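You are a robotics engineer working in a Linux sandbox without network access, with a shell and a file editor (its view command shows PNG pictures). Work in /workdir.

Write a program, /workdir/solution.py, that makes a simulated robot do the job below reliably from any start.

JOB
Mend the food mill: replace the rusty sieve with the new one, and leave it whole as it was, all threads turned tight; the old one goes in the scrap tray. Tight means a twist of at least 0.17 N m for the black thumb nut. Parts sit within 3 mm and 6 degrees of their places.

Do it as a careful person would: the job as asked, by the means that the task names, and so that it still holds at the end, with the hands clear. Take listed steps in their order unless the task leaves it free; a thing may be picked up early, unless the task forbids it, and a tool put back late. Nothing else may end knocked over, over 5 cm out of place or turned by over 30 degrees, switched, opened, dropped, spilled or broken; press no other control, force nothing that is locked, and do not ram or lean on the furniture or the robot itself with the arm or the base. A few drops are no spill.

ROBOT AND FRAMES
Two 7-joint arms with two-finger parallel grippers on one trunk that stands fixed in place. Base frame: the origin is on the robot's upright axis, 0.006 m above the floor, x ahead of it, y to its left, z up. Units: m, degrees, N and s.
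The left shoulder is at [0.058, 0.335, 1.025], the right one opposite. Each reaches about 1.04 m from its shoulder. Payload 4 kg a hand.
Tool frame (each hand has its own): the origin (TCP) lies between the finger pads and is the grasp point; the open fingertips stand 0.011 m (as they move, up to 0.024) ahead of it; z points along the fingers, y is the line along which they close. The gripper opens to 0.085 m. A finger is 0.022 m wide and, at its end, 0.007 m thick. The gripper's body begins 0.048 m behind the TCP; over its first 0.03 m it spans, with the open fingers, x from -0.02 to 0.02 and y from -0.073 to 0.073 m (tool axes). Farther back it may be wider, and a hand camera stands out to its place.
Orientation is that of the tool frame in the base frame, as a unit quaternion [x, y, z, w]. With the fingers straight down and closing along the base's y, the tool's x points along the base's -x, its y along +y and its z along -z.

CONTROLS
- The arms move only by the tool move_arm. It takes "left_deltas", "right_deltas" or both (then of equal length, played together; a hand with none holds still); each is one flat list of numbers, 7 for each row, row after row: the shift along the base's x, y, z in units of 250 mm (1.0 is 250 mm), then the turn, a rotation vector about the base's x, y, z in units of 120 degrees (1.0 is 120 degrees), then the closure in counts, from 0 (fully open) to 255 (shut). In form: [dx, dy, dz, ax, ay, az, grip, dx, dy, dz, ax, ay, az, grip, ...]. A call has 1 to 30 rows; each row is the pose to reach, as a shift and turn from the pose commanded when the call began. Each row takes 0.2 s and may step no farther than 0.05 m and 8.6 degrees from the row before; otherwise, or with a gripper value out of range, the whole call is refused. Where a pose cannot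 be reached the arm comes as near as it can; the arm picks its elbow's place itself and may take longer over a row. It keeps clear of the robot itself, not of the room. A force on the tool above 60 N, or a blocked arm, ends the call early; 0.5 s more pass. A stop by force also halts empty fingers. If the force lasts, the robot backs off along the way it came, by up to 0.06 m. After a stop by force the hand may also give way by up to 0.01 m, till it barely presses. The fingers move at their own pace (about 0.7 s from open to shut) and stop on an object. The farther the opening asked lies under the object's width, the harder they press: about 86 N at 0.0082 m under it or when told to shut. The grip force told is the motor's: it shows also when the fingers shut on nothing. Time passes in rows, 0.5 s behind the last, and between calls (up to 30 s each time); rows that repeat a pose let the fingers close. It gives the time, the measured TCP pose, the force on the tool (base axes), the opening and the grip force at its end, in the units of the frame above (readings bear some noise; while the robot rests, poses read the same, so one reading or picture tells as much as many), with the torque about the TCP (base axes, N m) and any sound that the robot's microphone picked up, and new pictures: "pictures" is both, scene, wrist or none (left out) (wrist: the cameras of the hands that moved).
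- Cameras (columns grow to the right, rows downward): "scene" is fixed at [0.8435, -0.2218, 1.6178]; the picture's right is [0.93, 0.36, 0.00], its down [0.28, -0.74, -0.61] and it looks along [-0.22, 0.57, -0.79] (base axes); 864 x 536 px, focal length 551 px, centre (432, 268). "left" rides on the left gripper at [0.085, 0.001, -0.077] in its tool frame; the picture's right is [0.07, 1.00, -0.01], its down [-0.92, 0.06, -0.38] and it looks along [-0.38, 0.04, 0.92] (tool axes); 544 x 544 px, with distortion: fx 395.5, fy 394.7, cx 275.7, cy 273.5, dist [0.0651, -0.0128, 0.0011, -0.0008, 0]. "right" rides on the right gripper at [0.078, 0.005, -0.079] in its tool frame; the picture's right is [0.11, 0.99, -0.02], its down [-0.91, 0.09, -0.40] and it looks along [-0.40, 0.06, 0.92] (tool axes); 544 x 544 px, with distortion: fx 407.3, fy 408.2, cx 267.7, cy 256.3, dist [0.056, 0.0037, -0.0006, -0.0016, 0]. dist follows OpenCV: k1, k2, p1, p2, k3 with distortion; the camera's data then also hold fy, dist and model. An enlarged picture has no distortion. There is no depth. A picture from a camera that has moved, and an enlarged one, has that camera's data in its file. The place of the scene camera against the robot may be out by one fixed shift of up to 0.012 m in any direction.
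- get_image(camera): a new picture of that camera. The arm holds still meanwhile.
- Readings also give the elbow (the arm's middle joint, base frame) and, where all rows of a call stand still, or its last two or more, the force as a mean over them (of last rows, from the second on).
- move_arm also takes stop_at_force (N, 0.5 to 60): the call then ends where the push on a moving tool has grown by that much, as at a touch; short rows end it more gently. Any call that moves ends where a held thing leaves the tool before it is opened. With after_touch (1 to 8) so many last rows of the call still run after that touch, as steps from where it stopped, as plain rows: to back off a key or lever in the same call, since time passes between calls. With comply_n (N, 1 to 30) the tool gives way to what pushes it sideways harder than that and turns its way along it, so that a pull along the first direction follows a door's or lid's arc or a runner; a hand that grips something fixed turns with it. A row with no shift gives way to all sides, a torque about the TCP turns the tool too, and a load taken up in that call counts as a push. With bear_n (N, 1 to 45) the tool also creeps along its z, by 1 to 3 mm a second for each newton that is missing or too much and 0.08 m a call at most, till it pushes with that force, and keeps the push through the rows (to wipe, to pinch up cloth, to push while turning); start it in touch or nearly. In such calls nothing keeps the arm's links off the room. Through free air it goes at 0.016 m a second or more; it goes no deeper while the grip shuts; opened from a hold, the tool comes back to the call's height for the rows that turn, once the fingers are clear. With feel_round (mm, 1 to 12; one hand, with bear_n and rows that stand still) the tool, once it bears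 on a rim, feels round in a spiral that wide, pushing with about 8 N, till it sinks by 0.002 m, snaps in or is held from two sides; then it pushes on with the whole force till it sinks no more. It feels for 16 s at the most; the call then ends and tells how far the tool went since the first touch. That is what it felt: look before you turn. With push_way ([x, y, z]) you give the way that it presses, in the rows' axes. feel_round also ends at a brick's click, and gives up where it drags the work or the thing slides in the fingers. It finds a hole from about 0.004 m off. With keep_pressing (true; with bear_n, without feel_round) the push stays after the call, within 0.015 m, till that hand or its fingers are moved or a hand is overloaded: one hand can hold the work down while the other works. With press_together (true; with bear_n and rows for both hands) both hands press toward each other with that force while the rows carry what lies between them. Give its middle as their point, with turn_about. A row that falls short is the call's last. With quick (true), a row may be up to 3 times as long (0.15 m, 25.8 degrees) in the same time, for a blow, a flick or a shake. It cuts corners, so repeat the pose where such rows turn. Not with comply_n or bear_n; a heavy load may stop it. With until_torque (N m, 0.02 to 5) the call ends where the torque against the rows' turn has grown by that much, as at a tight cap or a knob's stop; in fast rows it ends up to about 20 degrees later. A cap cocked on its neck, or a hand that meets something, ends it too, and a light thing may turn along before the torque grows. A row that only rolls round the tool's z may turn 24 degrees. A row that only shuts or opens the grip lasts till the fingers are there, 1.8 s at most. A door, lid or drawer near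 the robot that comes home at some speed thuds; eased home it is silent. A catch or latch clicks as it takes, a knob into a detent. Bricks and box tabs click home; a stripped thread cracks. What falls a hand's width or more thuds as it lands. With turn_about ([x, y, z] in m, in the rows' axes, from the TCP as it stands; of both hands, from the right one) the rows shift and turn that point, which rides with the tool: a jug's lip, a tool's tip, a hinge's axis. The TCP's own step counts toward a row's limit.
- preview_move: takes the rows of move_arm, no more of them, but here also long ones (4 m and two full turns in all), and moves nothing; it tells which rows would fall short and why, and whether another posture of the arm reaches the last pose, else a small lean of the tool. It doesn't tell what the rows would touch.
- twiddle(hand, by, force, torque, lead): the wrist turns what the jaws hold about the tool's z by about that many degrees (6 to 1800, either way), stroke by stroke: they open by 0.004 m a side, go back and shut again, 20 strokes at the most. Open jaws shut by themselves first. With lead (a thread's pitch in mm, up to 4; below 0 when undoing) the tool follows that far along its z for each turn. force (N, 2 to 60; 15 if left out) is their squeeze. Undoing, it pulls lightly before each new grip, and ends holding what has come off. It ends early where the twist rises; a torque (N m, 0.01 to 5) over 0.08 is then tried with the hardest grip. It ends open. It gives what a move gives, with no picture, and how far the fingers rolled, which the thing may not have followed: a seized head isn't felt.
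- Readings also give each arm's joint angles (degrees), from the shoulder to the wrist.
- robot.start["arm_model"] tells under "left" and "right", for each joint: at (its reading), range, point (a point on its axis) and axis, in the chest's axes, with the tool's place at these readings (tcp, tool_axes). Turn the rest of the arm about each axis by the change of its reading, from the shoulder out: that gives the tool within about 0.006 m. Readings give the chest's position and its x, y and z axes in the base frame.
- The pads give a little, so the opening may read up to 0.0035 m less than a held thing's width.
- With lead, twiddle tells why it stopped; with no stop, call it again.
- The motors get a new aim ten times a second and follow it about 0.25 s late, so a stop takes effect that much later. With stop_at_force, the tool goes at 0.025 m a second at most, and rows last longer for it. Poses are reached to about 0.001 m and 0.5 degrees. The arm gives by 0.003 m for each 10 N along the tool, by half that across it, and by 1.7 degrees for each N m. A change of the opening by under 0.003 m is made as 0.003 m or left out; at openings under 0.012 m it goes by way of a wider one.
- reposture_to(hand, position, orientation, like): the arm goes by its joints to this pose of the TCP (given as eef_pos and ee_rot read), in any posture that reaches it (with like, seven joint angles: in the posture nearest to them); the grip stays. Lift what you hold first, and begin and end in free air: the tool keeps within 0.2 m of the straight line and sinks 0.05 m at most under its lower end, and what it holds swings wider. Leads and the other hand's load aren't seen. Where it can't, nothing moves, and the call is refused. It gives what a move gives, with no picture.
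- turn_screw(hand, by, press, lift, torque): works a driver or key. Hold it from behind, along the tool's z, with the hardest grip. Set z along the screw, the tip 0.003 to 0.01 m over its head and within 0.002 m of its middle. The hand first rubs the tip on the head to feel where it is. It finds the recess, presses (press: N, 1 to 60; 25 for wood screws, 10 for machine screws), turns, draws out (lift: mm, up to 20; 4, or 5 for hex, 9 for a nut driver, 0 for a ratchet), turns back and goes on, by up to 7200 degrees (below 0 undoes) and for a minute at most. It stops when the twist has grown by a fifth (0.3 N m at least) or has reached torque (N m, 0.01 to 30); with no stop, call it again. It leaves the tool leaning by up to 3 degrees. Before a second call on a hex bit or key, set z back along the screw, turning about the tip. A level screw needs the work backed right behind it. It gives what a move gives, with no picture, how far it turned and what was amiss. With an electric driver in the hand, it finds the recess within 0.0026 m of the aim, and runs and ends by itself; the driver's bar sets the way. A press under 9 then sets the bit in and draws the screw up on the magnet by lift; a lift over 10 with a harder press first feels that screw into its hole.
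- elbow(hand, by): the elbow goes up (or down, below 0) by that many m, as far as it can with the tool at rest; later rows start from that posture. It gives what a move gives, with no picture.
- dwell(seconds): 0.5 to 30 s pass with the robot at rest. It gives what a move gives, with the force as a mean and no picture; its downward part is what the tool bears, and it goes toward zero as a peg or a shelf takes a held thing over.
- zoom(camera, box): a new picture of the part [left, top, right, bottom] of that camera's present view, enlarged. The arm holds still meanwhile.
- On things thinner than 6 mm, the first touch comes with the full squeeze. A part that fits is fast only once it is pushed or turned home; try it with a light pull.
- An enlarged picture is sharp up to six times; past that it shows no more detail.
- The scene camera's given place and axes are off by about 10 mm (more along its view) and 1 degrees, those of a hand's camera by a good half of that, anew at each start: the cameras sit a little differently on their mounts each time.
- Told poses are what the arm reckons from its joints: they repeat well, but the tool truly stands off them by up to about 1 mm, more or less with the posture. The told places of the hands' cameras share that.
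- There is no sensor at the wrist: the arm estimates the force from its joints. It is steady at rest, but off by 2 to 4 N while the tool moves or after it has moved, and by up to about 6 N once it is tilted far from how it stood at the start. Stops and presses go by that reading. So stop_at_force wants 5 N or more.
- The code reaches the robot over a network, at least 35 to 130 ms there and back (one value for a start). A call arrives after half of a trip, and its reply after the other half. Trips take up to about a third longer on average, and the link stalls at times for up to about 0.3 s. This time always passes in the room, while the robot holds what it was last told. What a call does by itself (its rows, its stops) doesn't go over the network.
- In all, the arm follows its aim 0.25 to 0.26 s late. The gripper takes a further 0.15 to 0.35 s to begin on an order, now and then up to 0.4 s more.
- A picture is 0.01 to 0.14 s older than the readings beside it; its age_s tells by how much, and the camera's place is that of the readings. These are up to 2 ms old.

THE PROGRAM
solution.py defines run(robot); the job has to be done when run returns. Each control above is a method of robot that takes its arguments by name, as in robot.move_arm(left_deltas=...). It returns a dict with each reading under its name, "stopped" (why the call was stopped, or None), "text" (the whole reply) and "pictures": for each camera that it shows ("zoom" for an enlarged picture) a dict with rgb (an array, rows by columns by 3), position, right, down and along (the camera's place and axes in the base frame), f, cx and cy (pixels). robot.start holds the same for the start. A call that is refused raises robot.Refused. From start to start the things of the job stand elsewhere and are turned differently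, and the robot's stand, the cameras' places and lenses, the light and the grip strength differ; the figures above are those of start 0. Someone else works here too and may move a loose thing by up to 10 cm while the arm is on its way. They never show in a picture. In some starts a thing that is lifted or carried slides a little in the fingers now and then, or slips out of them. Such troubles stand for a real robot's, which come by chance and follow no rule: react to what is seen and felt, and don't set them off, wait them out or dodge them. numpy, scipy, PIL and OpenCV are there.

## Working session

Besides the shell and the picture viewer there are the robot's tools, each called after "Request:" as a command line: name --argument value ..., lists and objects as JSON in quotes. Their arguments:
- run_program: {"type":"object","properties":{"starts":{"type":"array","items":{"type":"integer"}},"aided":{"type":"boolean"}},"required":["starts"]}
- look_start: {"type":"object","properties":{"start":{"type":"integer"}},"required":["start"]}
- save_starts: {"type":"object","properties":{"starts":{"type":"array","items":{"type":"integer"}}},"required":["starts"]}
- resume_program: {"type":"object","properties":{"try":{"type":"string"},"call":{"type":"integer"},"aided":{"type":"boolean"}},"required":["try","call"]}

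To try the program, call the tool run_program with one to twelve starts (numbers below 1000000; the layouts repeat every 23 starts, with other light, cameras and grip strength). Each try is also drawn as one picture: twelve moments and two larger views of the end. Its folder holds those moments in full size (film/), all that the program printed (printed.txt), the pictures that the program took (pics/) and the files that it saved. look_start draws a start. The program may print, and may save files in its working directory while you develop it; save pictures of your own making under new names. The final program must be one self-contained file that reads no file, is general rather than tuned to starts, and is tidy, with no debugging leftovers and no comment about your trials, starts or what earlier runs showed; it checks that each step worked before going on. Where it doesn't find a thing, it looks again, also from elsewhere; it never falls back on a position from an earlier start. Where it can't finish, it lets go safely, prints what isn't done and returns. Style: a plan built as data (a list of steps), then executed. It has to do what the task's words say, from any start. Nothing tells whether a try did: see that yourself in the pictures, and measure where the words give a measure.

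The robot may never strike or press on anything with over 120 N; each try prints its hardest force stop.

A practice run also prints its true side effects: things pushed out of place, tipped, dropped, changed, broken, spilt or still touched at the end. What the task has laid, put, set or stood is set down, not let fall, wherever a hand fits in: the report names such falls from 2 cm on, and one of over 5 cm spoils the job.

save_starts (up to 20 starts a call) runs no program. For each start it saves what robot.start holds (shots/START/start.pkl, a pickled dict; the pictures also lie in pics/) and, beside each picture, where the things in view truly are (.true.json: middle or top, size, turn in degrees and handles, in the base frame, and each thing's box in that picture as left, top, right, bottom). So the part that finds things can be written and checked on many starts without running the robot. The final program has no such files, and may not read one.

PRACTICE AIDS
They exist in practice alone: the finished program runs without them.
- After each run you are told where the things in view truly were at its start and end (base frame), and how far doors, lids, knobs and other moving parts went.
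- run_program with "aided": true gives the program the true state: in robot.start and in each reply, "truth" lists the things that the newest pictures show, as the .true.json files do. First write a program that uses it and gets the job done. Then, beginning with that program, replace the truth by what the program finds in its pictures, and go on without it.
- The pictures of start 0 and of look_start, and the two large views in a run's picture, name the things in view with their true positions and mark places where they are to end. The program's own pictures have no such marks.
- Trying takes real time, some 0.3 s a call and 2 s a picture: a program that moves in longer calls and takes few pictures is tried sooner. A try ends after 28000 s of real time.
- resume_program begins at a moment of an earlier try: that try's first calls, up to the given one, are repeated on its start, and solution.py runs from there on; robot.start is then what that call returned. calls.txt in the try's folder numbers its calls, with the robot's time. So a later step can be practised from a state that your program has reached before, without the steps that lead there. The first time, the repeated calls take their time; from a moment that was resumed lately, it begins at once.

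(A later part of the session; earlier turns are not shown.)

View /workdir/v/a.jpg

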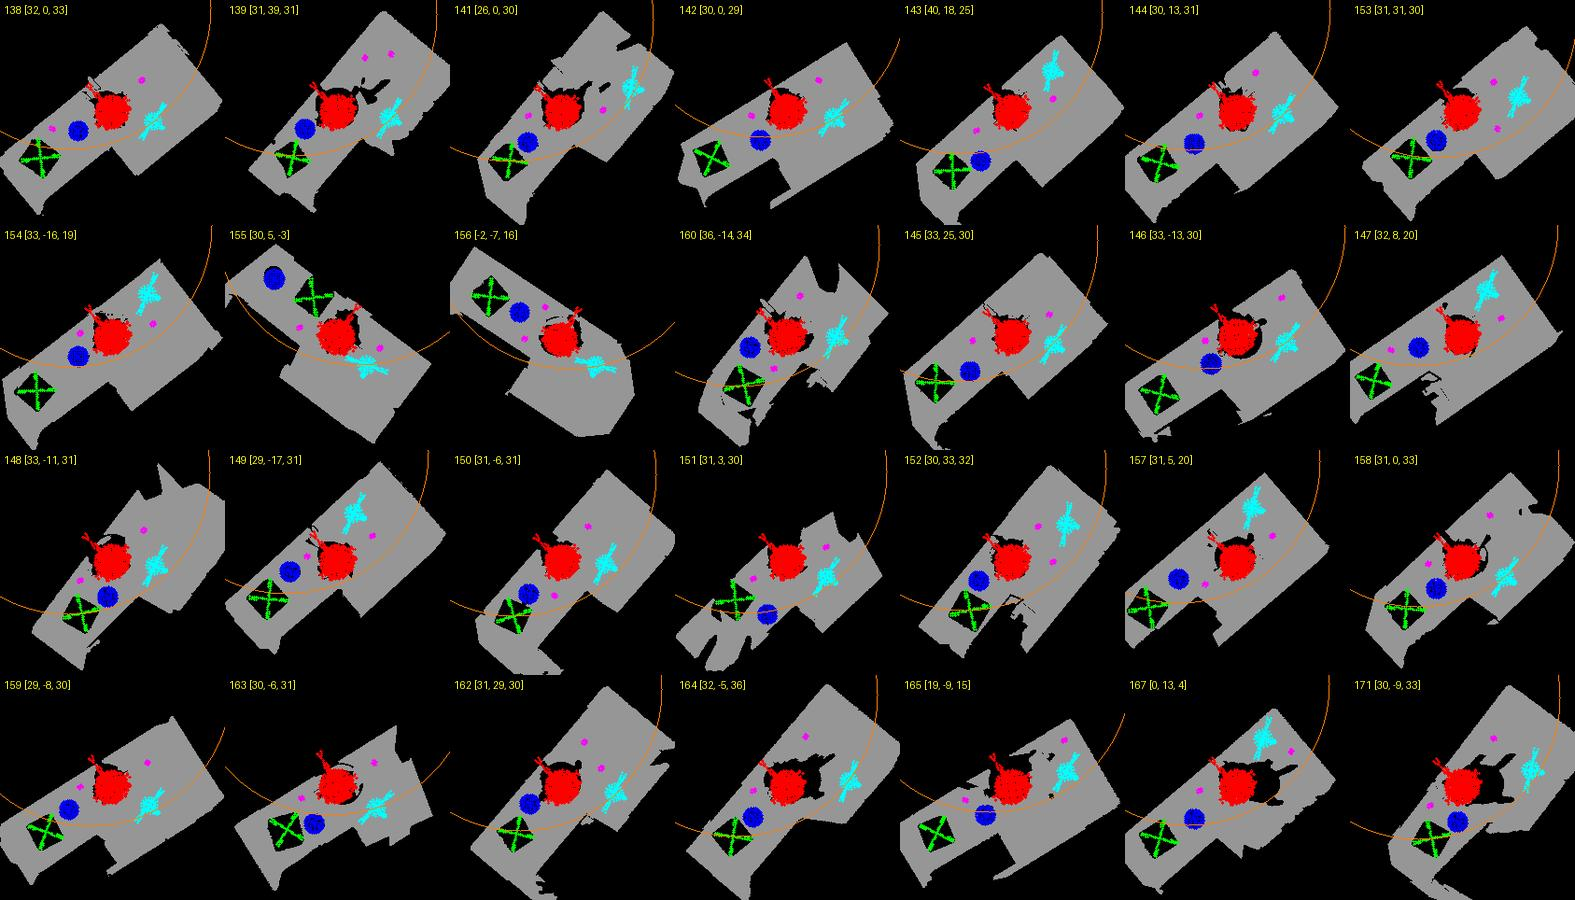

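```bash
cd /workdir && awk 'length>100' src/*.py; wc -l src/*.py; cat mk.sh; cat dbg.py
```

```text
  226 src/a_geom.py
  125 src/b_models.py
  193 src/c_view.py
  215 src/d_find.py
   58 src/e_table.py
  180 src/f_arm.py
  427 src/g_bench.py
  489 src/h_job.py
 1913 total
#!/bin/bash
# mk.sh final | mk.sh [LAST] [RESUME]
cd /workdir; cat src/*.py > solution.py
if [ "$1" != final ]; then cat dbg.py >> solution.py; echo "LAST=${1:-None}; RESUME='$2'" >> solution.py; fi
python3 -c "import runpy;runpy.run_path('solution.py')"


# ======== dev wrapper
import resource,pickle,sys,os,glob,time,traceback
def _mm(v): return '('+' '.join('%.1f'%x for x in np.array(v)*1000)+')'
class _Spy:
    def __init__(s,r): s.r=r;s.n=0;s.start=r.start;s.Refused=r.Refused;s.clock=r.start.get('clock');s.job=None;s.last=None;s.truth=r.start.get('truth')
    def __getattr__(s,name):
        f=getattr(s.r,name)
        def g(**k):
            try: r=f(**k)
            except s.Refused as e: _log('REFUSED',name,e);raise
            s.n+=1;s.last=name;s.clock=r.get('clock',s.clock)
            if name in('zoom','get_image'): s.truth=r.get('truth')
            extra=[l for l in r['text'].split('\n') if l and not l.startswith(('left','right','chest','clock','zoom','pictures','truth'))]
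            if extra and name not in('zoom','get_image'): _log('    !!',name,' | '.join(extra)[:260])
            return r
        return g
_S=None;_L=None
def _log(*a):
    global _L
    _L=_L or open('log.txt','w');print('%d %.0f'%(_S.n,_S.clock or 0),*a,file=_L,flush=True)
def _state(a):
    return a.side[0]+' p%s e%s r%.1f F%s Tz%.2f w%.1f g%.0f j%s'%(_mm(a.pose.p),_mm(a.pose.p-a.aim.p),np.linalg.norm(turn_between(a.pose.R,a.aim.R)),a.reading('ft_force').round(0).astype(int).tolist(),a.reading('torque')[2],a.opening*1000,a.reading('grip_force'),a.reading('joint angles').round().astype(int).tolist())
def _wrap(cls,name,fn):
    f=getattr(cls,name)
    def g(s,*a,**k):
        r=f(s,*a,**k);fn(s,r,a,k);return r
    setattr(cls,name,g)
_wrap(Arm,'send',lambda s,r,a,k:a[0] and _log('   ',sys._getframe(2).f_code.co_name,len(a[0]),_state(s)))
_wrap(Arm,'raise_elbow',lambda s,r,a,k:_S.last=='elbow' and _log('    elbow 0',_state(s)))
_wrap(Arm,'reposture',lambda s,r,a,k:_log('    repo',_mm(s.pose.p-a[0].p),_state(s)))
def _things(j): return [(t.name,t.pose and (t.pose.p,t.pose.R),t.size,t in j.load,t in j.mill) for t in j.things]
def _save(s,v,a,k):
    v.n=_S.n;_log('  view')
    pickle.dump(dict(png=cv2.imencode('.png',v.rgb)[1],f=v.f,centre=v.centre,told=(v.told.p,v.told.R),error=(v.error.p,v.error.R),tool=(s.pose.p,s.pose.R,s.opening),things=_things(_S.job),truth=_S.truth,bare=_S.job.table and np.packbits(_S.job.table.bare)),open('v%03d.pkl'%_S.n,'wb'))
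_wrap(Arm,'view',_save)
_N={'bridge':('blue mill bridge',(0,0,0.085)),'thumb nut':('black thumb nut',(0,0,0.01)),'rusty sieve':('rusty sieve',(0,0,0.012)),'new sieve':('new sieve',(0,0,0.012)),'crank':('mill crank',(0.03,0,0.1128))}
def _note(s,r,a,k):
    for t in a[1]:
        if t.pose and t.share:
            e=''
            if _S.truth and t.name in _N:
                c=[(t.outward(_N[t.name][1])-x['centre'],x) for x in _S.truth if x['name']==_N[t.name][0]]
                if c: d,x=min(c,key=lambda c:np.linalg.norm(c[0]));e=' err%s true yaw %s tilt %s'%(_mm(d),x['yaw'],x.get('tilt'))
            _log('  seen',t.name,_mm(t.pose.p),'yaw %.1f tilt %.1f size %.3f share %.2f'%(t.pose.yaw,t.pose.tilt,t.size,t.share)+e)
_wrap(Bench,'note',_note)
_wrap(Bench,'sight',lambda s,r,a,k:r or _log('  NOT SIGHTED',a[1].name))
for _n in('look','hold'): _wrap(Bench,_n,lambda s,r,a,k:[_log('  held',t.name,_mm(p(UP*t.kind.grip*t.size)),p.axis.round(3)) for t,p in s.load.items()])
_wrap(Job,'inspect_nut',lambda s,r,a,k:_log('  nut height %.2f'%(r*1000),_mm(a[0].pose.p),'off stud',_mm(a[0].pose.p-s.seat_on(a[1])),[(x['centre'],x['yaw']) for x in _S.truth or [] if 'nut' in x['name']]))
_loc=locate
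def locate(v,th,*a,**k):
    r=_loc(v,th,*a,**k)
    if th[0].name=='stud': _log('  stud',r and (_mm(r[0].pose.p-th[0].pose.p),round(float(r[0].share),2)))
    return r
_tlg=Job.twist_let_go
def _tlg2(s,nut):
    a=s.arm;t,y=a.reading('torque')[2],a.pose.yaw;r=_tlg(s,nut);_log('  parts %.2f %.2f'%(t-a.reading('torque')[2],wrap(y-a.pose.yaw)/1.7));return r
Job.twist_let_go=_tlg2
_wrap(Job,'twist_let_go',lambda s,r,a,k:_log('  twist %.2f'%r,'z %.1f'%(1000*(a[0].pose.p[2]-s.seat_on(s.studs[0])[2]))))
_wrap(Job,'measure_mill',lambda s,r,a,k:_log('  cam',_mm(s.arm.camera_error.p),turn_between(np.eye(3),s.arm.camera_error.R).round(2)))
_wrap(Job,'comes_off',lambda s,r,a,k:_log('  off',r))
_ti=Trouble.__init__
def _tinit(s,*a): _ti(s,*a);_log('TROUBLE',*a)
Trouble.__init__=_tinit
def _dump(j,i):
    def P(p): return p and (p.p,p.R)
    pickle.dump(dict(step=i,home=P(j.home),n=_S.n,start=_S.start,side=j.arm.side,aim=P(j.arm.aim),told=P(j.arm.told),asked=j.arm.asked,err=P(j.arm.camera_error),helper=(P(j.helper.aim),P(j.helper.told),j.helper.asked,j.helper.reply,P(j.rest)),reply=j.arm.reply,things=_things(j),
      load=[(j.things.index(t),P(p)) for t,p in j.load.items()],table=(j.table.cells,j.table.bare,j.table.height),rest={k:v for k,v in vars(j).items() if isinstance(v,(float,int,bool,np.ndarray))}),open('state%d.pkl'%i,'wb'))
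def _restore(j,d):
    j.arm=a=[a for a in j.arms if a.side==d['side']][0];a.aim=Pose(*d['aim']);a.told=Pose(*d.get('told',d['aim']));a.asked=d['asked'];a.camera_error=Pose(*d['err']);a.reply=d['reply']
    j.helper=h=[b for b in j.arms if b is not a][0];x=d['helper'];h.aim=Pose(*x[0]);h.told=Pose(*x[1]);h.asked=x[2];h.reply=x[3];j.rest=Pose(*x[4])
    for t,x in zip(j.things,d['things']): t.pose=x[1] and Pose(*x[1]);t.size=x[2]
    j.mill=[t for t,x in zip(j.things,d['things']) if x[4]];j.load={j.things[i]:Pose(*p) for i,p in d['load']}
    j.table=Table(np.zeros(3));j.table.cells,j.table.bare,j.table.height=d['table'];vars(j).update(d['rest']);j.home=Pose(*d['home']) if 'home' in d else upright(j.bowl.pose.p-d['rest'].get('drawn',0),d['rest']['first_yaw']);_S.n=d['n']
_run=run
def run(robot):
    global _S
    _S=_Spy(robot);d=None
    if RESUME: d=pickle.load(open('/workdir/runs/'+RESUME,'rb'));_S.start=d['start']
    def init(s,r,a,k):
        _S.job=s
        if d:_restore(s,d)
    _wrap(Job,'__init__',init)
    def mk(i,title,f):
        def g(j,*a):
            if j.table and not os.path.exists('state%d.pkl'%i): _dump(j,i)
            _log('STEP',i,title,'real %.0f'%(time.time()-t0),'mem',resource.getrusage(0).ru_maxrss//1024);return f(j,*a)
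        return g
    t0=time.time()
    PLAN[:]=[(t,mk(i,t,f),*a) for i,(t,f,*a) in enumerate(PLAN)][d['step'] if d else 0:LAST]
    try: _run(_S)
    except Exception: _log(traceback.format_exc());print(traceback.format_exc()[-500:])
    _log('END real %.0f'%(time.time()-t0),'mem',resource.getrusage(0).ru_maxrss//1024)
```

```bash
cd /workdir && cat src/h_job.py
```

```text
# --------------------------------------------------------------------------------------- job

SWEEP = 126                       # degrees to either side in a stroke on a thumb nut
FREE_STROKES = 5                  # that a thumb nut surely makes before it comes to its seat
SEAT_TWIST = 0.27                 # the rise in N m that ends a stroke
SNUG_TWIST, TIGHT_TWIST = 0.08, 0.28      # the latter leaves a margin over the 0.17 N m asked for


class Job(Bench):
    """The steps of the repair. Each can be begun again after it has raised Trouble."""

    def __init__(self, robot):
        super().__init__(robot)
        self.rest = None                  # where the helping hand waits
        self.home = None                  # the pose in which the mill is to be left
        self.crank_turn = 0.0             # against the bowl, as it was found

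    # Finding the things

    def glimpse_mill(self, view):
        """Where the picture shows a blue bridge across a red handle, or None."""
        ahead = upright((0.6, 0, ROUGH_TABLE))
        group = [part.at(ahead, ROUGH_SIZE) for part in (self.bowl, self.bridge)]
        pivot = centre_of(group[0])
        shifts = np.array([(x, y, 0) for x in steps_within(0.45, 0.008)
                           for y in steps_within(1, 0.008)])
        span = int(0.25 * view.f / (view.camera.p - pivot)[2])
        near_red = ndimage.maximum_filter(view.colours["red"], span)
        shifts = shifts[view.sample(near_red, view.project(pivot + shifts), 0) > 0.5]
        scores = np.array([colour_match(view, regrouped(group, pivot, vector=UP * yaw), shifts)
                           for yaw in range(0, 360, 5)])
        if scores.size and scores.max() > 0.6:
            yaw, place = np.unravel_index(scores.argmax(), scores.shape)
            return group[0].pose.moved(shifts[place], UP * 5 * yaw)
        return None

    def first_views(self):
        """The scene's picture; then, with the arms drawn back, that of each camera."""
        yield View(self.robot.get_image(camera="scene")["pictures"]["scene"])
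        for arm in self.arms:
            arm.reposture(Pose(arm.shoulder + (0.42, 0, 0.08), pointing(0, 45)))
        yield View(self.robot.get_image(camera="scene")["pictures"]["scene"])
        for arm in self.arms:
            yield arm.view()

    def find_mill(self):
        """The nearer arm is to do the work, and the other to help."""
        for scene in self.first_views():
            rough = self.glimpse_mill(scene)
            if rough:
                break
        else:
            raise Trouble("the mill is not to be seen")
        self.arm, self.helper = sorted(self.arms, key=lambda arm: apart(arm.shoulder, rough.p))
        heading = self.helper.outward(rough.p)
        self.rest = Pose(self.helper.shoulder + 0.33 * toward(heading), pointing(heading, 0))
        self.helper.reposture(self.rest)
        self.measure_mill(rough)
        scene.told = scene.told.moved(self.bowl.pose.p - rough.p)
        self.table = Table(self.bowl.pose.p)
        self.table.update(scene, apart(self.table.cells, self.bowl.pose.p) < 0.25)

    def measure_mill(self, rough):
        """Get the mill's pose and size, and the true seat of the camera, from four sides."""
        arm, views, pixels, keys = self.arm, [], [], ring(0.09, RIM, 8)
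        group = [part.at(rough, ROUGH_SIZE) for part in (self.bowl, self.bridge)]
        stands = [lambda mill: arm.viewpoint(mill(UP * RIM), 0.38),
                  lambda mill: arm.viewpoint(mill((0.04, 0, RIM)), 0.28, lean=40),
                  lambda mill: Pose(mill(UP * 0.19), pointing(arm.outward(mill.p) + 80, 0)),
                  lambda mill: Pose(mill(UP * 0.17), pointing(arm.outward(mill.p) - 80, 0))]
        for stand in stands:
            arm.reposture(stand(group[0].pose))
            views.append(arm.view())
            views[-1].error = views[0].error
            group = locate(views[-1], group, *((0.03, 3, 0.1) if pixels else (0.16, 40, 0.12)))
            if not group:
                raise Trouble("the mill does not show clearly")
            bowl, _ = refine(views[-1:], group, freedom(0.003, 0.01, 1, 2, 0.03))
            pixels.append(views[-1].project(bowl.outward(keys)))
            group = bowl, _ = calibrate(views, pixels, group, keys)
        group += search(views[0], [self.crank.at(bowl.pose, bowl.size)], 0.002, 180)[0]
        together = freedom(0.005, 0.005, 0, 2, 0.02)
        each = [freedom(), freedom(0.0005, 0.0002, 0, 0.3), freedom(0.001, 0.0002, 0.3, 2)]
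        for spans in ((6, 3, 2), (2, 2)):
            self.assemble(group[0])
            group = refine(views, group, together, each, self.nuts, True, spans)
        if min(part.share for part in group) < 0.55:
            raise Trouble("the pictures of the mill do not agree")
        arm.camera_error = views[0].error
        self.assemble(group[0])
        self.note([self.bowl, self.bridge, self.crank], group)
        self.home, self.crank_turn = self.bowl.pose, self.crank.pose.yaw - self.bowl.pose.yaw

    def assemble(self, bowl):
        """Take every part of the mill to be in its place on this bowl."""
        for part in self.mill:
            part.pose, part.size = bowl.pose, bowl.size
        for stud, nut, side in zip(self.studs, self.nuts, (1, -1)):
            stud.pose = Pose(bowl.outward(EY * side * STUD_OUT), bowl.pose.R)
            nut.pose = upright(self.seat_on(stud))
        self.old.pose, self.new.size = upright(bowl.outward(UP * SIEVE_SEAT)), bowl.size

    def seek(self, thing):
        """If someone else has moved the mill, it is to stay where they have put it."""
        before = self.bowl.pose.p
        super().seek(thing)
        self.home = self.home.moved(self.bowl.pose.p - before)

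    def survey_table(self):
        for view, point in self.sweep():
            for thing in (self.new, self.tray):
                if not thing.pose:
                    self.sight_anew(view, thing, point)
        for thing in (self.new, self.tray):
            if not thing.pose:
                raise Trouble(f"the {thing.name} is not to be seen")

    # Holding the mill still

    def handle_grasp(self, bowl):
        return Pose(bowl.outward(HANDLE), pointing(bowl.pose.yaw, 70))

    def spare_reach_at(self, bowl):
        """How easily one hand gets to the handle of this bowl, and the other over both nuts."""
        over_nuts = [Pose(bowl.outward((0, side * STUD_OUT, 0.15)), pointing(0, 0))
                     for side in (1, -1)]
        return min(self.helper.spare_reach(self.handle_grasp(bowl)),
                   *map(self.arm.spare_reach, over_nuts))

    def turn_handle_to_robot(self):
        """The mill is also drawn into reach, as far as its feet stay well on the table."""
        place = self.bowl.pose.p
        spare = self.spare_reach_at(self.bowl.at(upright(place, bearing(place))))
        away = max(np.clip(spare - 0.01, -0.1, 0), min(0.125 - self.table.inland(place), 0.03))
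        self.slide_mill(upright(place + toward(bearing(place)) * away, bearing(place)))

    def turn_mill_back(self):
        self.slide_mill(self.home)

    def slide_mill(self, goal):
        """Take the mill by its bridge, and slide it on its feet to this pose."""
        arm, bowl, bridge = self.arm, self.bowl, self.bridge
        halfway = bowl.pose.yaw + wrap(goal.yaw - bowl.pose.yaw) / 2
        side = 90 if wrap(arm.outward(bowl.pose.p) - halfway) > -20 else -90

        def tool(rise=0.0):
            heading = bowl.pose.yaw + side
            place = bridge.middle - toward(heading) * 0.055 * bridge.size
            return Pose(place + UP * (fingertip(BRIDGE.width) + rise), pointing(heading, 0))

        self.open_round(bridge)
        self.inspect(bowl, lambda: tool(0.08))
        self.reach_round(bridge, tool())
        self.squeeze(bridge, HARDEST)
        hand = bowl.pose.inverse() * arm.aim
        way = [between(bowl.pose, goal, share) * hand for share in np.linspace(0, 1, 30)]
        arm.move(way, pace=0.005)
        self.note([bowl], [bowl.at(goal)])
        self.open_round(bridge)
        self.inspect(bowl, lambda: tool(0.08))
        if abs(wrap(bowl.pose.yaw - goal.yaw)) > 4 or apart(bowl.pose.p, goal.p) > 0.01:
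            raise Trouble("the mill has not gone with the hand")

    def hold_handle(self):
        """The helping hand keeps the mill from turning with the nuts."""
        helper, bowl, width = self.helper, self.bowl, HANDLE_WIDTH * self.bowl.size
        self.release_handle()
        if self.spare_reach_at(bowl) < 0:
            self.turn_handle_to_robot()
        helper.grip(width + 0.025)
        for rise in (0.08, 0.035):
            self.inspect(bowl, lambda: self.arm.viewpoint(bowl.pose(UP * RIM), 0.28))
            tool = self.helping_hand.pose = self.handle_grasp(bowl)
            helper.move([tool.moved(UP * 0.08)], [tool.moved(UP * rise)])
        if helper.feel(tool) > 0.004:
            raise Trouble("something is in the way at the mill's handle")
        helper.grip(width - FIRM)
        if not helper.pinches(width):
            raise Trouble("the fingers have missed the mill's handle")

    def release_handle(self):
        helper = self.helper
        if self.helping_hand.pose:
            helper.grip(HANDLE_WIDTH + 0.025)
            helper.move([helper.aim.moved(UP * 0.08)], [self.rest])
            self.helping_hand.pose = None

    # The thumb nuts

    def seat_on(self, stud):
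        return stud.outward(UP * NUT_SEAT)

    def inspect_nut(self, nut, stud, swerve):
        """Find a nut on its stud. Returns how high it stands over its seat."""
        self.open_round(nut)
        view = self.inspect(nut, lambda: self.grasp(nut, 0, swerve, 0.03))
        seen = locate(view, [nut], 0.008, 18, loose=True)
        if not seen:
            if locate(view, [stud], 0.001):
                self.mill.remove(nut)
                nut.astray = True
            raise Trouble("the thumb nut does not stand on its stud")
        seat, ray = self.seat_on(stud), centre_of(seen[0]) - view.camera.p
        along = (seat - seen[0].pose.p)[:2] @ ray[:2] / (ray[:2] @ ray[:2])
        nut.pose = seen[0].pose.moved(along * ray)
        return nut.pose.p[2] - seat[2]

    def swerve_at(self, nut):
        """How far the hand over the nut is turned from the middle of its range."""
        return wrap(self.arm.aim.yaw - self.arm.outward(nut.pose.p))

    def wind(self, nut, angle, **options):
        """Turn the gripped nut, following its thread. False if the hand was stopped."""
        before = self.swerve_at(nut)
        free = self.arm.screw(nut.pose.p, angle, PITCH, **options)
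        angle = angle if free else self.swerve_at(nut) - before
        nut.pose = nut.pose.moved(UP * PITCH * angle / 360, UP * angle)
        return free

    def regrip(self, nut, swerve, squeeze):
        """Open, turn the hand by whole flats to about this swerve, and grip the nut again."""
        self.open_round(nut)
        square = self.grasp(nut, 0, self.swerve_at(nut))
        if self.arm.aim.tilt < 179 or np.linalg.norm(square.p - self.arm.aim.p) > 0.002:
            self.arm.move([square])
        self.arm.screw(nut.pose.p, NUT.period * round((swerve - self.swerve_at(nut)) / NUT.period))
        self.squeeze(nut, squeeze)

    def take_off_nut(self, end):
        nut, stud = self.nuts[end], self.studs[end]
        if nut in self.mill:
            self.unscrew(nut, stud)
        self.put_by([nut], 0)

    def unscrew(self, nut, stud):
        """Undo the nut stroke by stroke, and end holding it."""
        height = self.inspect_nut(nut, stud, 18 - SWEEP)
        seated = nut.pose.p[2] - max(height, 0)
        self.reach_round(nut, self.grasp(nut, 0, 18 - SWEEP))
        self.squeeze(nut, HARDEST)
        self.wind(nut, 40, pace=8)
        while nut.pose.p[2] < seated + 2 * THREAD:
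            self.wind(nut, SWEEP - self.swerve_at(nut))
            if nut.pose.p[2] > seated + THREAD / 2 and self.comes_off(nut, stud):
                return
            self.regrip(nut, -SWEEP, FIRM)
        raise Trouble("the thumb nut does not come off")

    def comes_off(self, nut, stud):
        """Pull lightly at the nut, and keep it if the mill is felt and seen to stay behind."""
        arm, start, drag, views = self.arm, self.arm.aim, self.arm.drag, []
        held = arm.pose.inverse() * nut.pose
        for pull in (0.0035, 0.01):
            arm.move([start.moved(UP * pull)], pace=0.004)
            if arm.drag > drag + 0.002:
                break
            views.append(arm.view())
            views[-1].cover([nut.at(arm.pose * held, nut.size * 1.15)])
        bridge_end = np.vstack([ring(radius, RIM, 180) for radius in np.arange(0.01, 0.02, 0.0003)])
        if len(views) == 2 and has_stayed(*views, stud.outward(bridge_end)):
            nut.pose = arm.pose * held
            self.hold([nut])
        else:
            arm.move([start], pace=0.003)
        return bool(self.load)

    def screw_on_nut(self, end):
        nut, stud = self.nuts[end], self.studs[end]
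        if nut in self.mill:
            self.inspect_nut(nut, stud, SWEEP - 18)
            self.reach_round(nut, self.grasp(nut, 0, SWEEP - 18))
        else:
            self.start_nut(nut, stud)
            for _ in range(FREE_STROKES - 1):
                self.regrip(nut, SWEEP, FIRM)
                self.wind(nut, -2 * SWEEP)
        self.tighten(nut)
        self.lift(0.03)
        if self.inspect_nut(nut, stud, 0) > 0.0015:
            raise Trouble("the thumb nut sticks above its seat")

    def start_nut(self, nut, stud):
        """Fetch the nut, set it on its stud and give it the first stroke."""
        self.fetch([nut], 0, 10)
        over = UP * 0.028 - 0.012 * toward(self.arm.outward(stud.pose.p) + SWEEP)
        view = self.inspect(stud, lambda: self.holding_at(self.seat_on(stud) + over, SWEEP))
        if abs(lean_of(self.load[nut])) > 10:
            raise Trouble("the thumb nut has slid in the fingers")
        seen = locate(view, [stud], 0.001, behind=self.others([stud]))
        self.slip_over(self.seat_on(seen[0] if seen else stud))
        held = self.load.pop(nut)
        nut.pose = upright(self.arm.aim(held.p), nut.pose.yaw)
        self.mill.append(nut)
        self.wind(nut, -2 * SWEEP)
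        nut.pose = at_level(nut.pose, self.arm.pose * held)

    def slip_over(self, seat):
        """Lower the nut to the thread; while it comes to rest high, try a little to each side."""
        tool = self.holding_at(seat + UP * (THREAD - 0.0007), SWEEP)
        for offset in (0, *ring(0.0015, 0, 4)):
            if self.lower(tool.moved(offset), 0.01, slack=0.002):
                return
            self.lift(0.007)
        if not self.lower(tool, 0.01):
            raise Trouble("the thumb nut does not go over its stud")

    def tighten(self, nut):
        """Turn the nut down till its seat is felt, and on till it withstands enough twist."""
        twist = 0.0
        for _ in range(16):
            self.regrip(nut, SWEEP, HARDEST)
            if twist > SNUG_TWIST:
                self.wind(nut, -8, pace=2)
            elif not self.wind(nut, -2 * SWEEP, until_torque=SEAT_TWIST):
                self.wind(nut, -7, pace=2)
            twist = self.twist_let_go(nut)
            if twist > TIGHT_TWIST:
                return
        raise Trouble("the thumb nut does not come tight")

    def twist_let_go(self, nut):
        """Open the fingers, and give the twist that they had kept up on the nut.

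        Both the drop in torque and the hand's springing on show it; the lesser counts.
        """
        arm = self.arm
        torque, yaw = arm.reading("torque")[2], arm.pose.yaw
        self.open_round(nut)
        return min(torque - arm.reading("torque")[2], wrap(yaw - arm.pose.yaw) / TWIST_GIVE)

    # The works and the sieves

    def put_by(self, things, lean):
        """Stand things on the table, and see where they have come to be."""
        self.fetch(things, lean, STEEPEST)
        self.lift(0.04 if things is self.works else 0.005)
        self.park()
        self.find_near(things, lean)

    def lift_out_works(self):
        self.put_by(self.works, EASY_LEAN)

    def rust_in_tray(self):
        """Find the scrap tray, and tell whether the rusty sieve lies in its middle."""
        self.arm.grip(WIDEST)
        view = self.inspect(self.tray, lambda: self.arm.viewpoint(self.tray.pose.p, 0.32, over=6))
        return colour_match(view, [self.old.at(self.tray.pose.moved(UP * TRAY_FLOOR))]) > 0.7

    def scrap_old_sieve(self):
        def place(rise=0.0):
            return self.tray.pose(UP * (TRAY_FLOOR + rise))

        def tool(rise=0.0):
            """Where the tray is far, the sieve is tipped and set down on its near edge."""
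            lean = self.lean_for(self.old.at(upright(place())), 0)
            tilt = max(0, lean - lean_of(self.load[self.old]))
            middle = place(rise + 0.052 * np.sin(np.radians(tilt)))
            tipped = Pose(middle, turn(toward(self.arm.outward(middle) - 90) * tilt))
            return tipped * self.holding_at(middle).moved(-middle)

        if not self.load and self.rust_in_tray():
            return
        needed = self.lean_for(self.old.at(upright(place())))
        self.fetch([self.old], min(needed, STEEPEST_IN_BOWL), STEEPEST)
        self.inspect(self.tray, lambda: tool(0.06).moved(-0.03 * toward(self.arm.outward(place()))))
        self.lower(tool())
        self.let_go()
        self.old.astray = not self.rust_in_tray()
        if self.old.astray:
            raise Trouble("the rusty sieve does not lie in the scrap tray")

    def fit_new_sieve(self):
        def tool(rise=0.0):
            return self.holding_at(self.bowl.outward(UP * SIEVE_SEAT) + UP * rise)

        self.fetch([self.new], EASY_LEAN, STEEPEST_IN_BOWL + 2)
        self.inspect(self.bowl, lambda: tool(0.1))
        if not self.lower(tool(), 0.012):
            raise Trouble("the new sieve does not go down to its seat")
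        self.let_go()
        self.inspect(self.new, lambda: self.arm.viewpoint(self.bowl.pose.p, 0.24))
        if apart(self.new.pose.p, self.bowl.pose.p) > 0.004 or self.new.pose.tilt > 5:
            raise Trouble("the new sieve does not lie in its seat")
        self.mill.append(self.new)

    def put_back_works(self):
        def tool(rise=0.0):
            tools = [self.bowl.pose.moved(UP * rise, UP * yaw) * self.load[self.bridge].inverse()
                     for yaw in (0, 180)]
            return min(tools, key=lambda tool: abs(wrap(tool.yaw - self.arm.outward(tool.p))))

        self.fetch(self.works, EASY_LEAN, STEEPEST)
        self.inspect(self.bowl, lambda: tool(0.075).moved(self.bowl.pose.R[:, 0] * -0.035))
        if not self.lower(tool(), 0.028):
            raise Trouble("the bridge does not go down over the studs")
        self.bridge.pose = self.bowl.pose
        self.crank.pose = upright(self.bowl.pose.p, self.crank.pose.yaw)
        self.mill += self.works
        self.let_go()

    def set_crank(self, slack):
        """See that the crank is in its place, and turn it to within slack of how it pointed."""
        crank = self.crank
        for _ in range(3):
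            self.find_near([crank], EASY_LEAN)
            angle = wrap(self.bowl.pose.yaw + self.crank_turn - crank.pose.yaw)
            if abs(angle) < slack:
                return
            tool = self.grasp(crank, self.lean_for(crank, 0), -angle / 2)
            self.travel(tool.moved(UP * 0.05))
            self.reach_round(crank, tool)
            self.squeeze(crank, FIRM)
            self.arm.screw(crank.middle, angle, pace=4)
            self.open_round(crank)
            self.lift(0.05)
        raise Trouble("the crank does not turn")

    def recover(self):
        """After a trouble, keep what is still held, let go of all else, and back off."""
        if not self.table:
            return
        self.mishaps += 1
        if self.load and not self.pinches(self.held):
            self.lose_load()
        if not self.load:
            self.arm.grip(max(self.arm.asked, min(self.arm.opening + 0.011, 0.045)))
        if self.arm.aim.p[2] < self.table.height + 0.18:
            self.lift(0.03)

    def empty_hand(self):
        """Put by what is held; if that cannot be done, set it down where the hand is."""
        if self.load and self.mishaps < 2:
            self.park()
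        elif self.load:
            self.arm.feel(Pose(at_height(self.arm.aim.p, self.table.height), self.arm.aim.R), 12)
            self.let_go()

    def stand_clear(self):
        if self.table:
            self.overlook(self.bowl.pose.p)


PLAN = [
    ("find the mill", Job.find_mill),
    ("turn the mill's handle to the robot", Job.turn_handle_to_robot),
    ("find the new sieve and the scrap tray", Job.survey_table),
    ("hold the mill by its handle", Job.hold_handle),
    ("take off the first thumb nut", Job.take_off_nut, 0),
    ("take off the second thumb nut", Job.take_off_nut, 1),
    ("let go of the handle", Job.release_handle),
    ("lift out the crank, bridge and paddle", Job.lift_out_works),
    ("put the rusty sieve in the scrap tray", Job.scrap_old_sieve),
    ("lay the new sieve in the bowl", Job.fit_new_sieve),
    ("put back the crank, bridge and paddle", Job.put_back_works),
    ("turn the crank clear of the studs", Job.set_crank, 25),
    ("hold the mill by its handle again", Job.hold_handle),
    ("screw the second thumb nut tight", Job.screw_on_nut, 1),
    ("screw the first thumb nut tight", Job.screw_on_nut, 0),
    ("let go of the handle again", Job.release_handle),
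    ("turn the mill back as it stood", Job.turn_mill_back),
    ("turn the crank back as it stood", Job.set_crank, 3),
    ("stand clear", Job.stand_clear),
]
WIND_UP = [Job.empty_hand, Job.release_handle, Job.stand_clear]


def attempt(job, step, details=(), patience=6):
    """Do a step, beginning it again after each trouble. False if it does not work out."""
    while patience > 0:
        try:
            step(job, *details)
            return True
        except (Trouble, job.robot.Refused) as trouble:
            print(f"Trouble: {trouble}")
            patience -= 4 if isinstance(trouble, Blocked) else 1
            with contextlib.suppress(Trouble, job.robot.Refused):
                job.recover()
    return False


def run(robot):
    job = Job(robot)
    for index, (_, step, *details) in enumerate(PLAN):
        if not attempt(job, step, details):
            for last_step in WIND_UP:
                attempt(job, last_step)
            print("Not done:", "; ".join(title for title, *_ in PLAN[index:]))
            return
    print("The mill is mended.")
```

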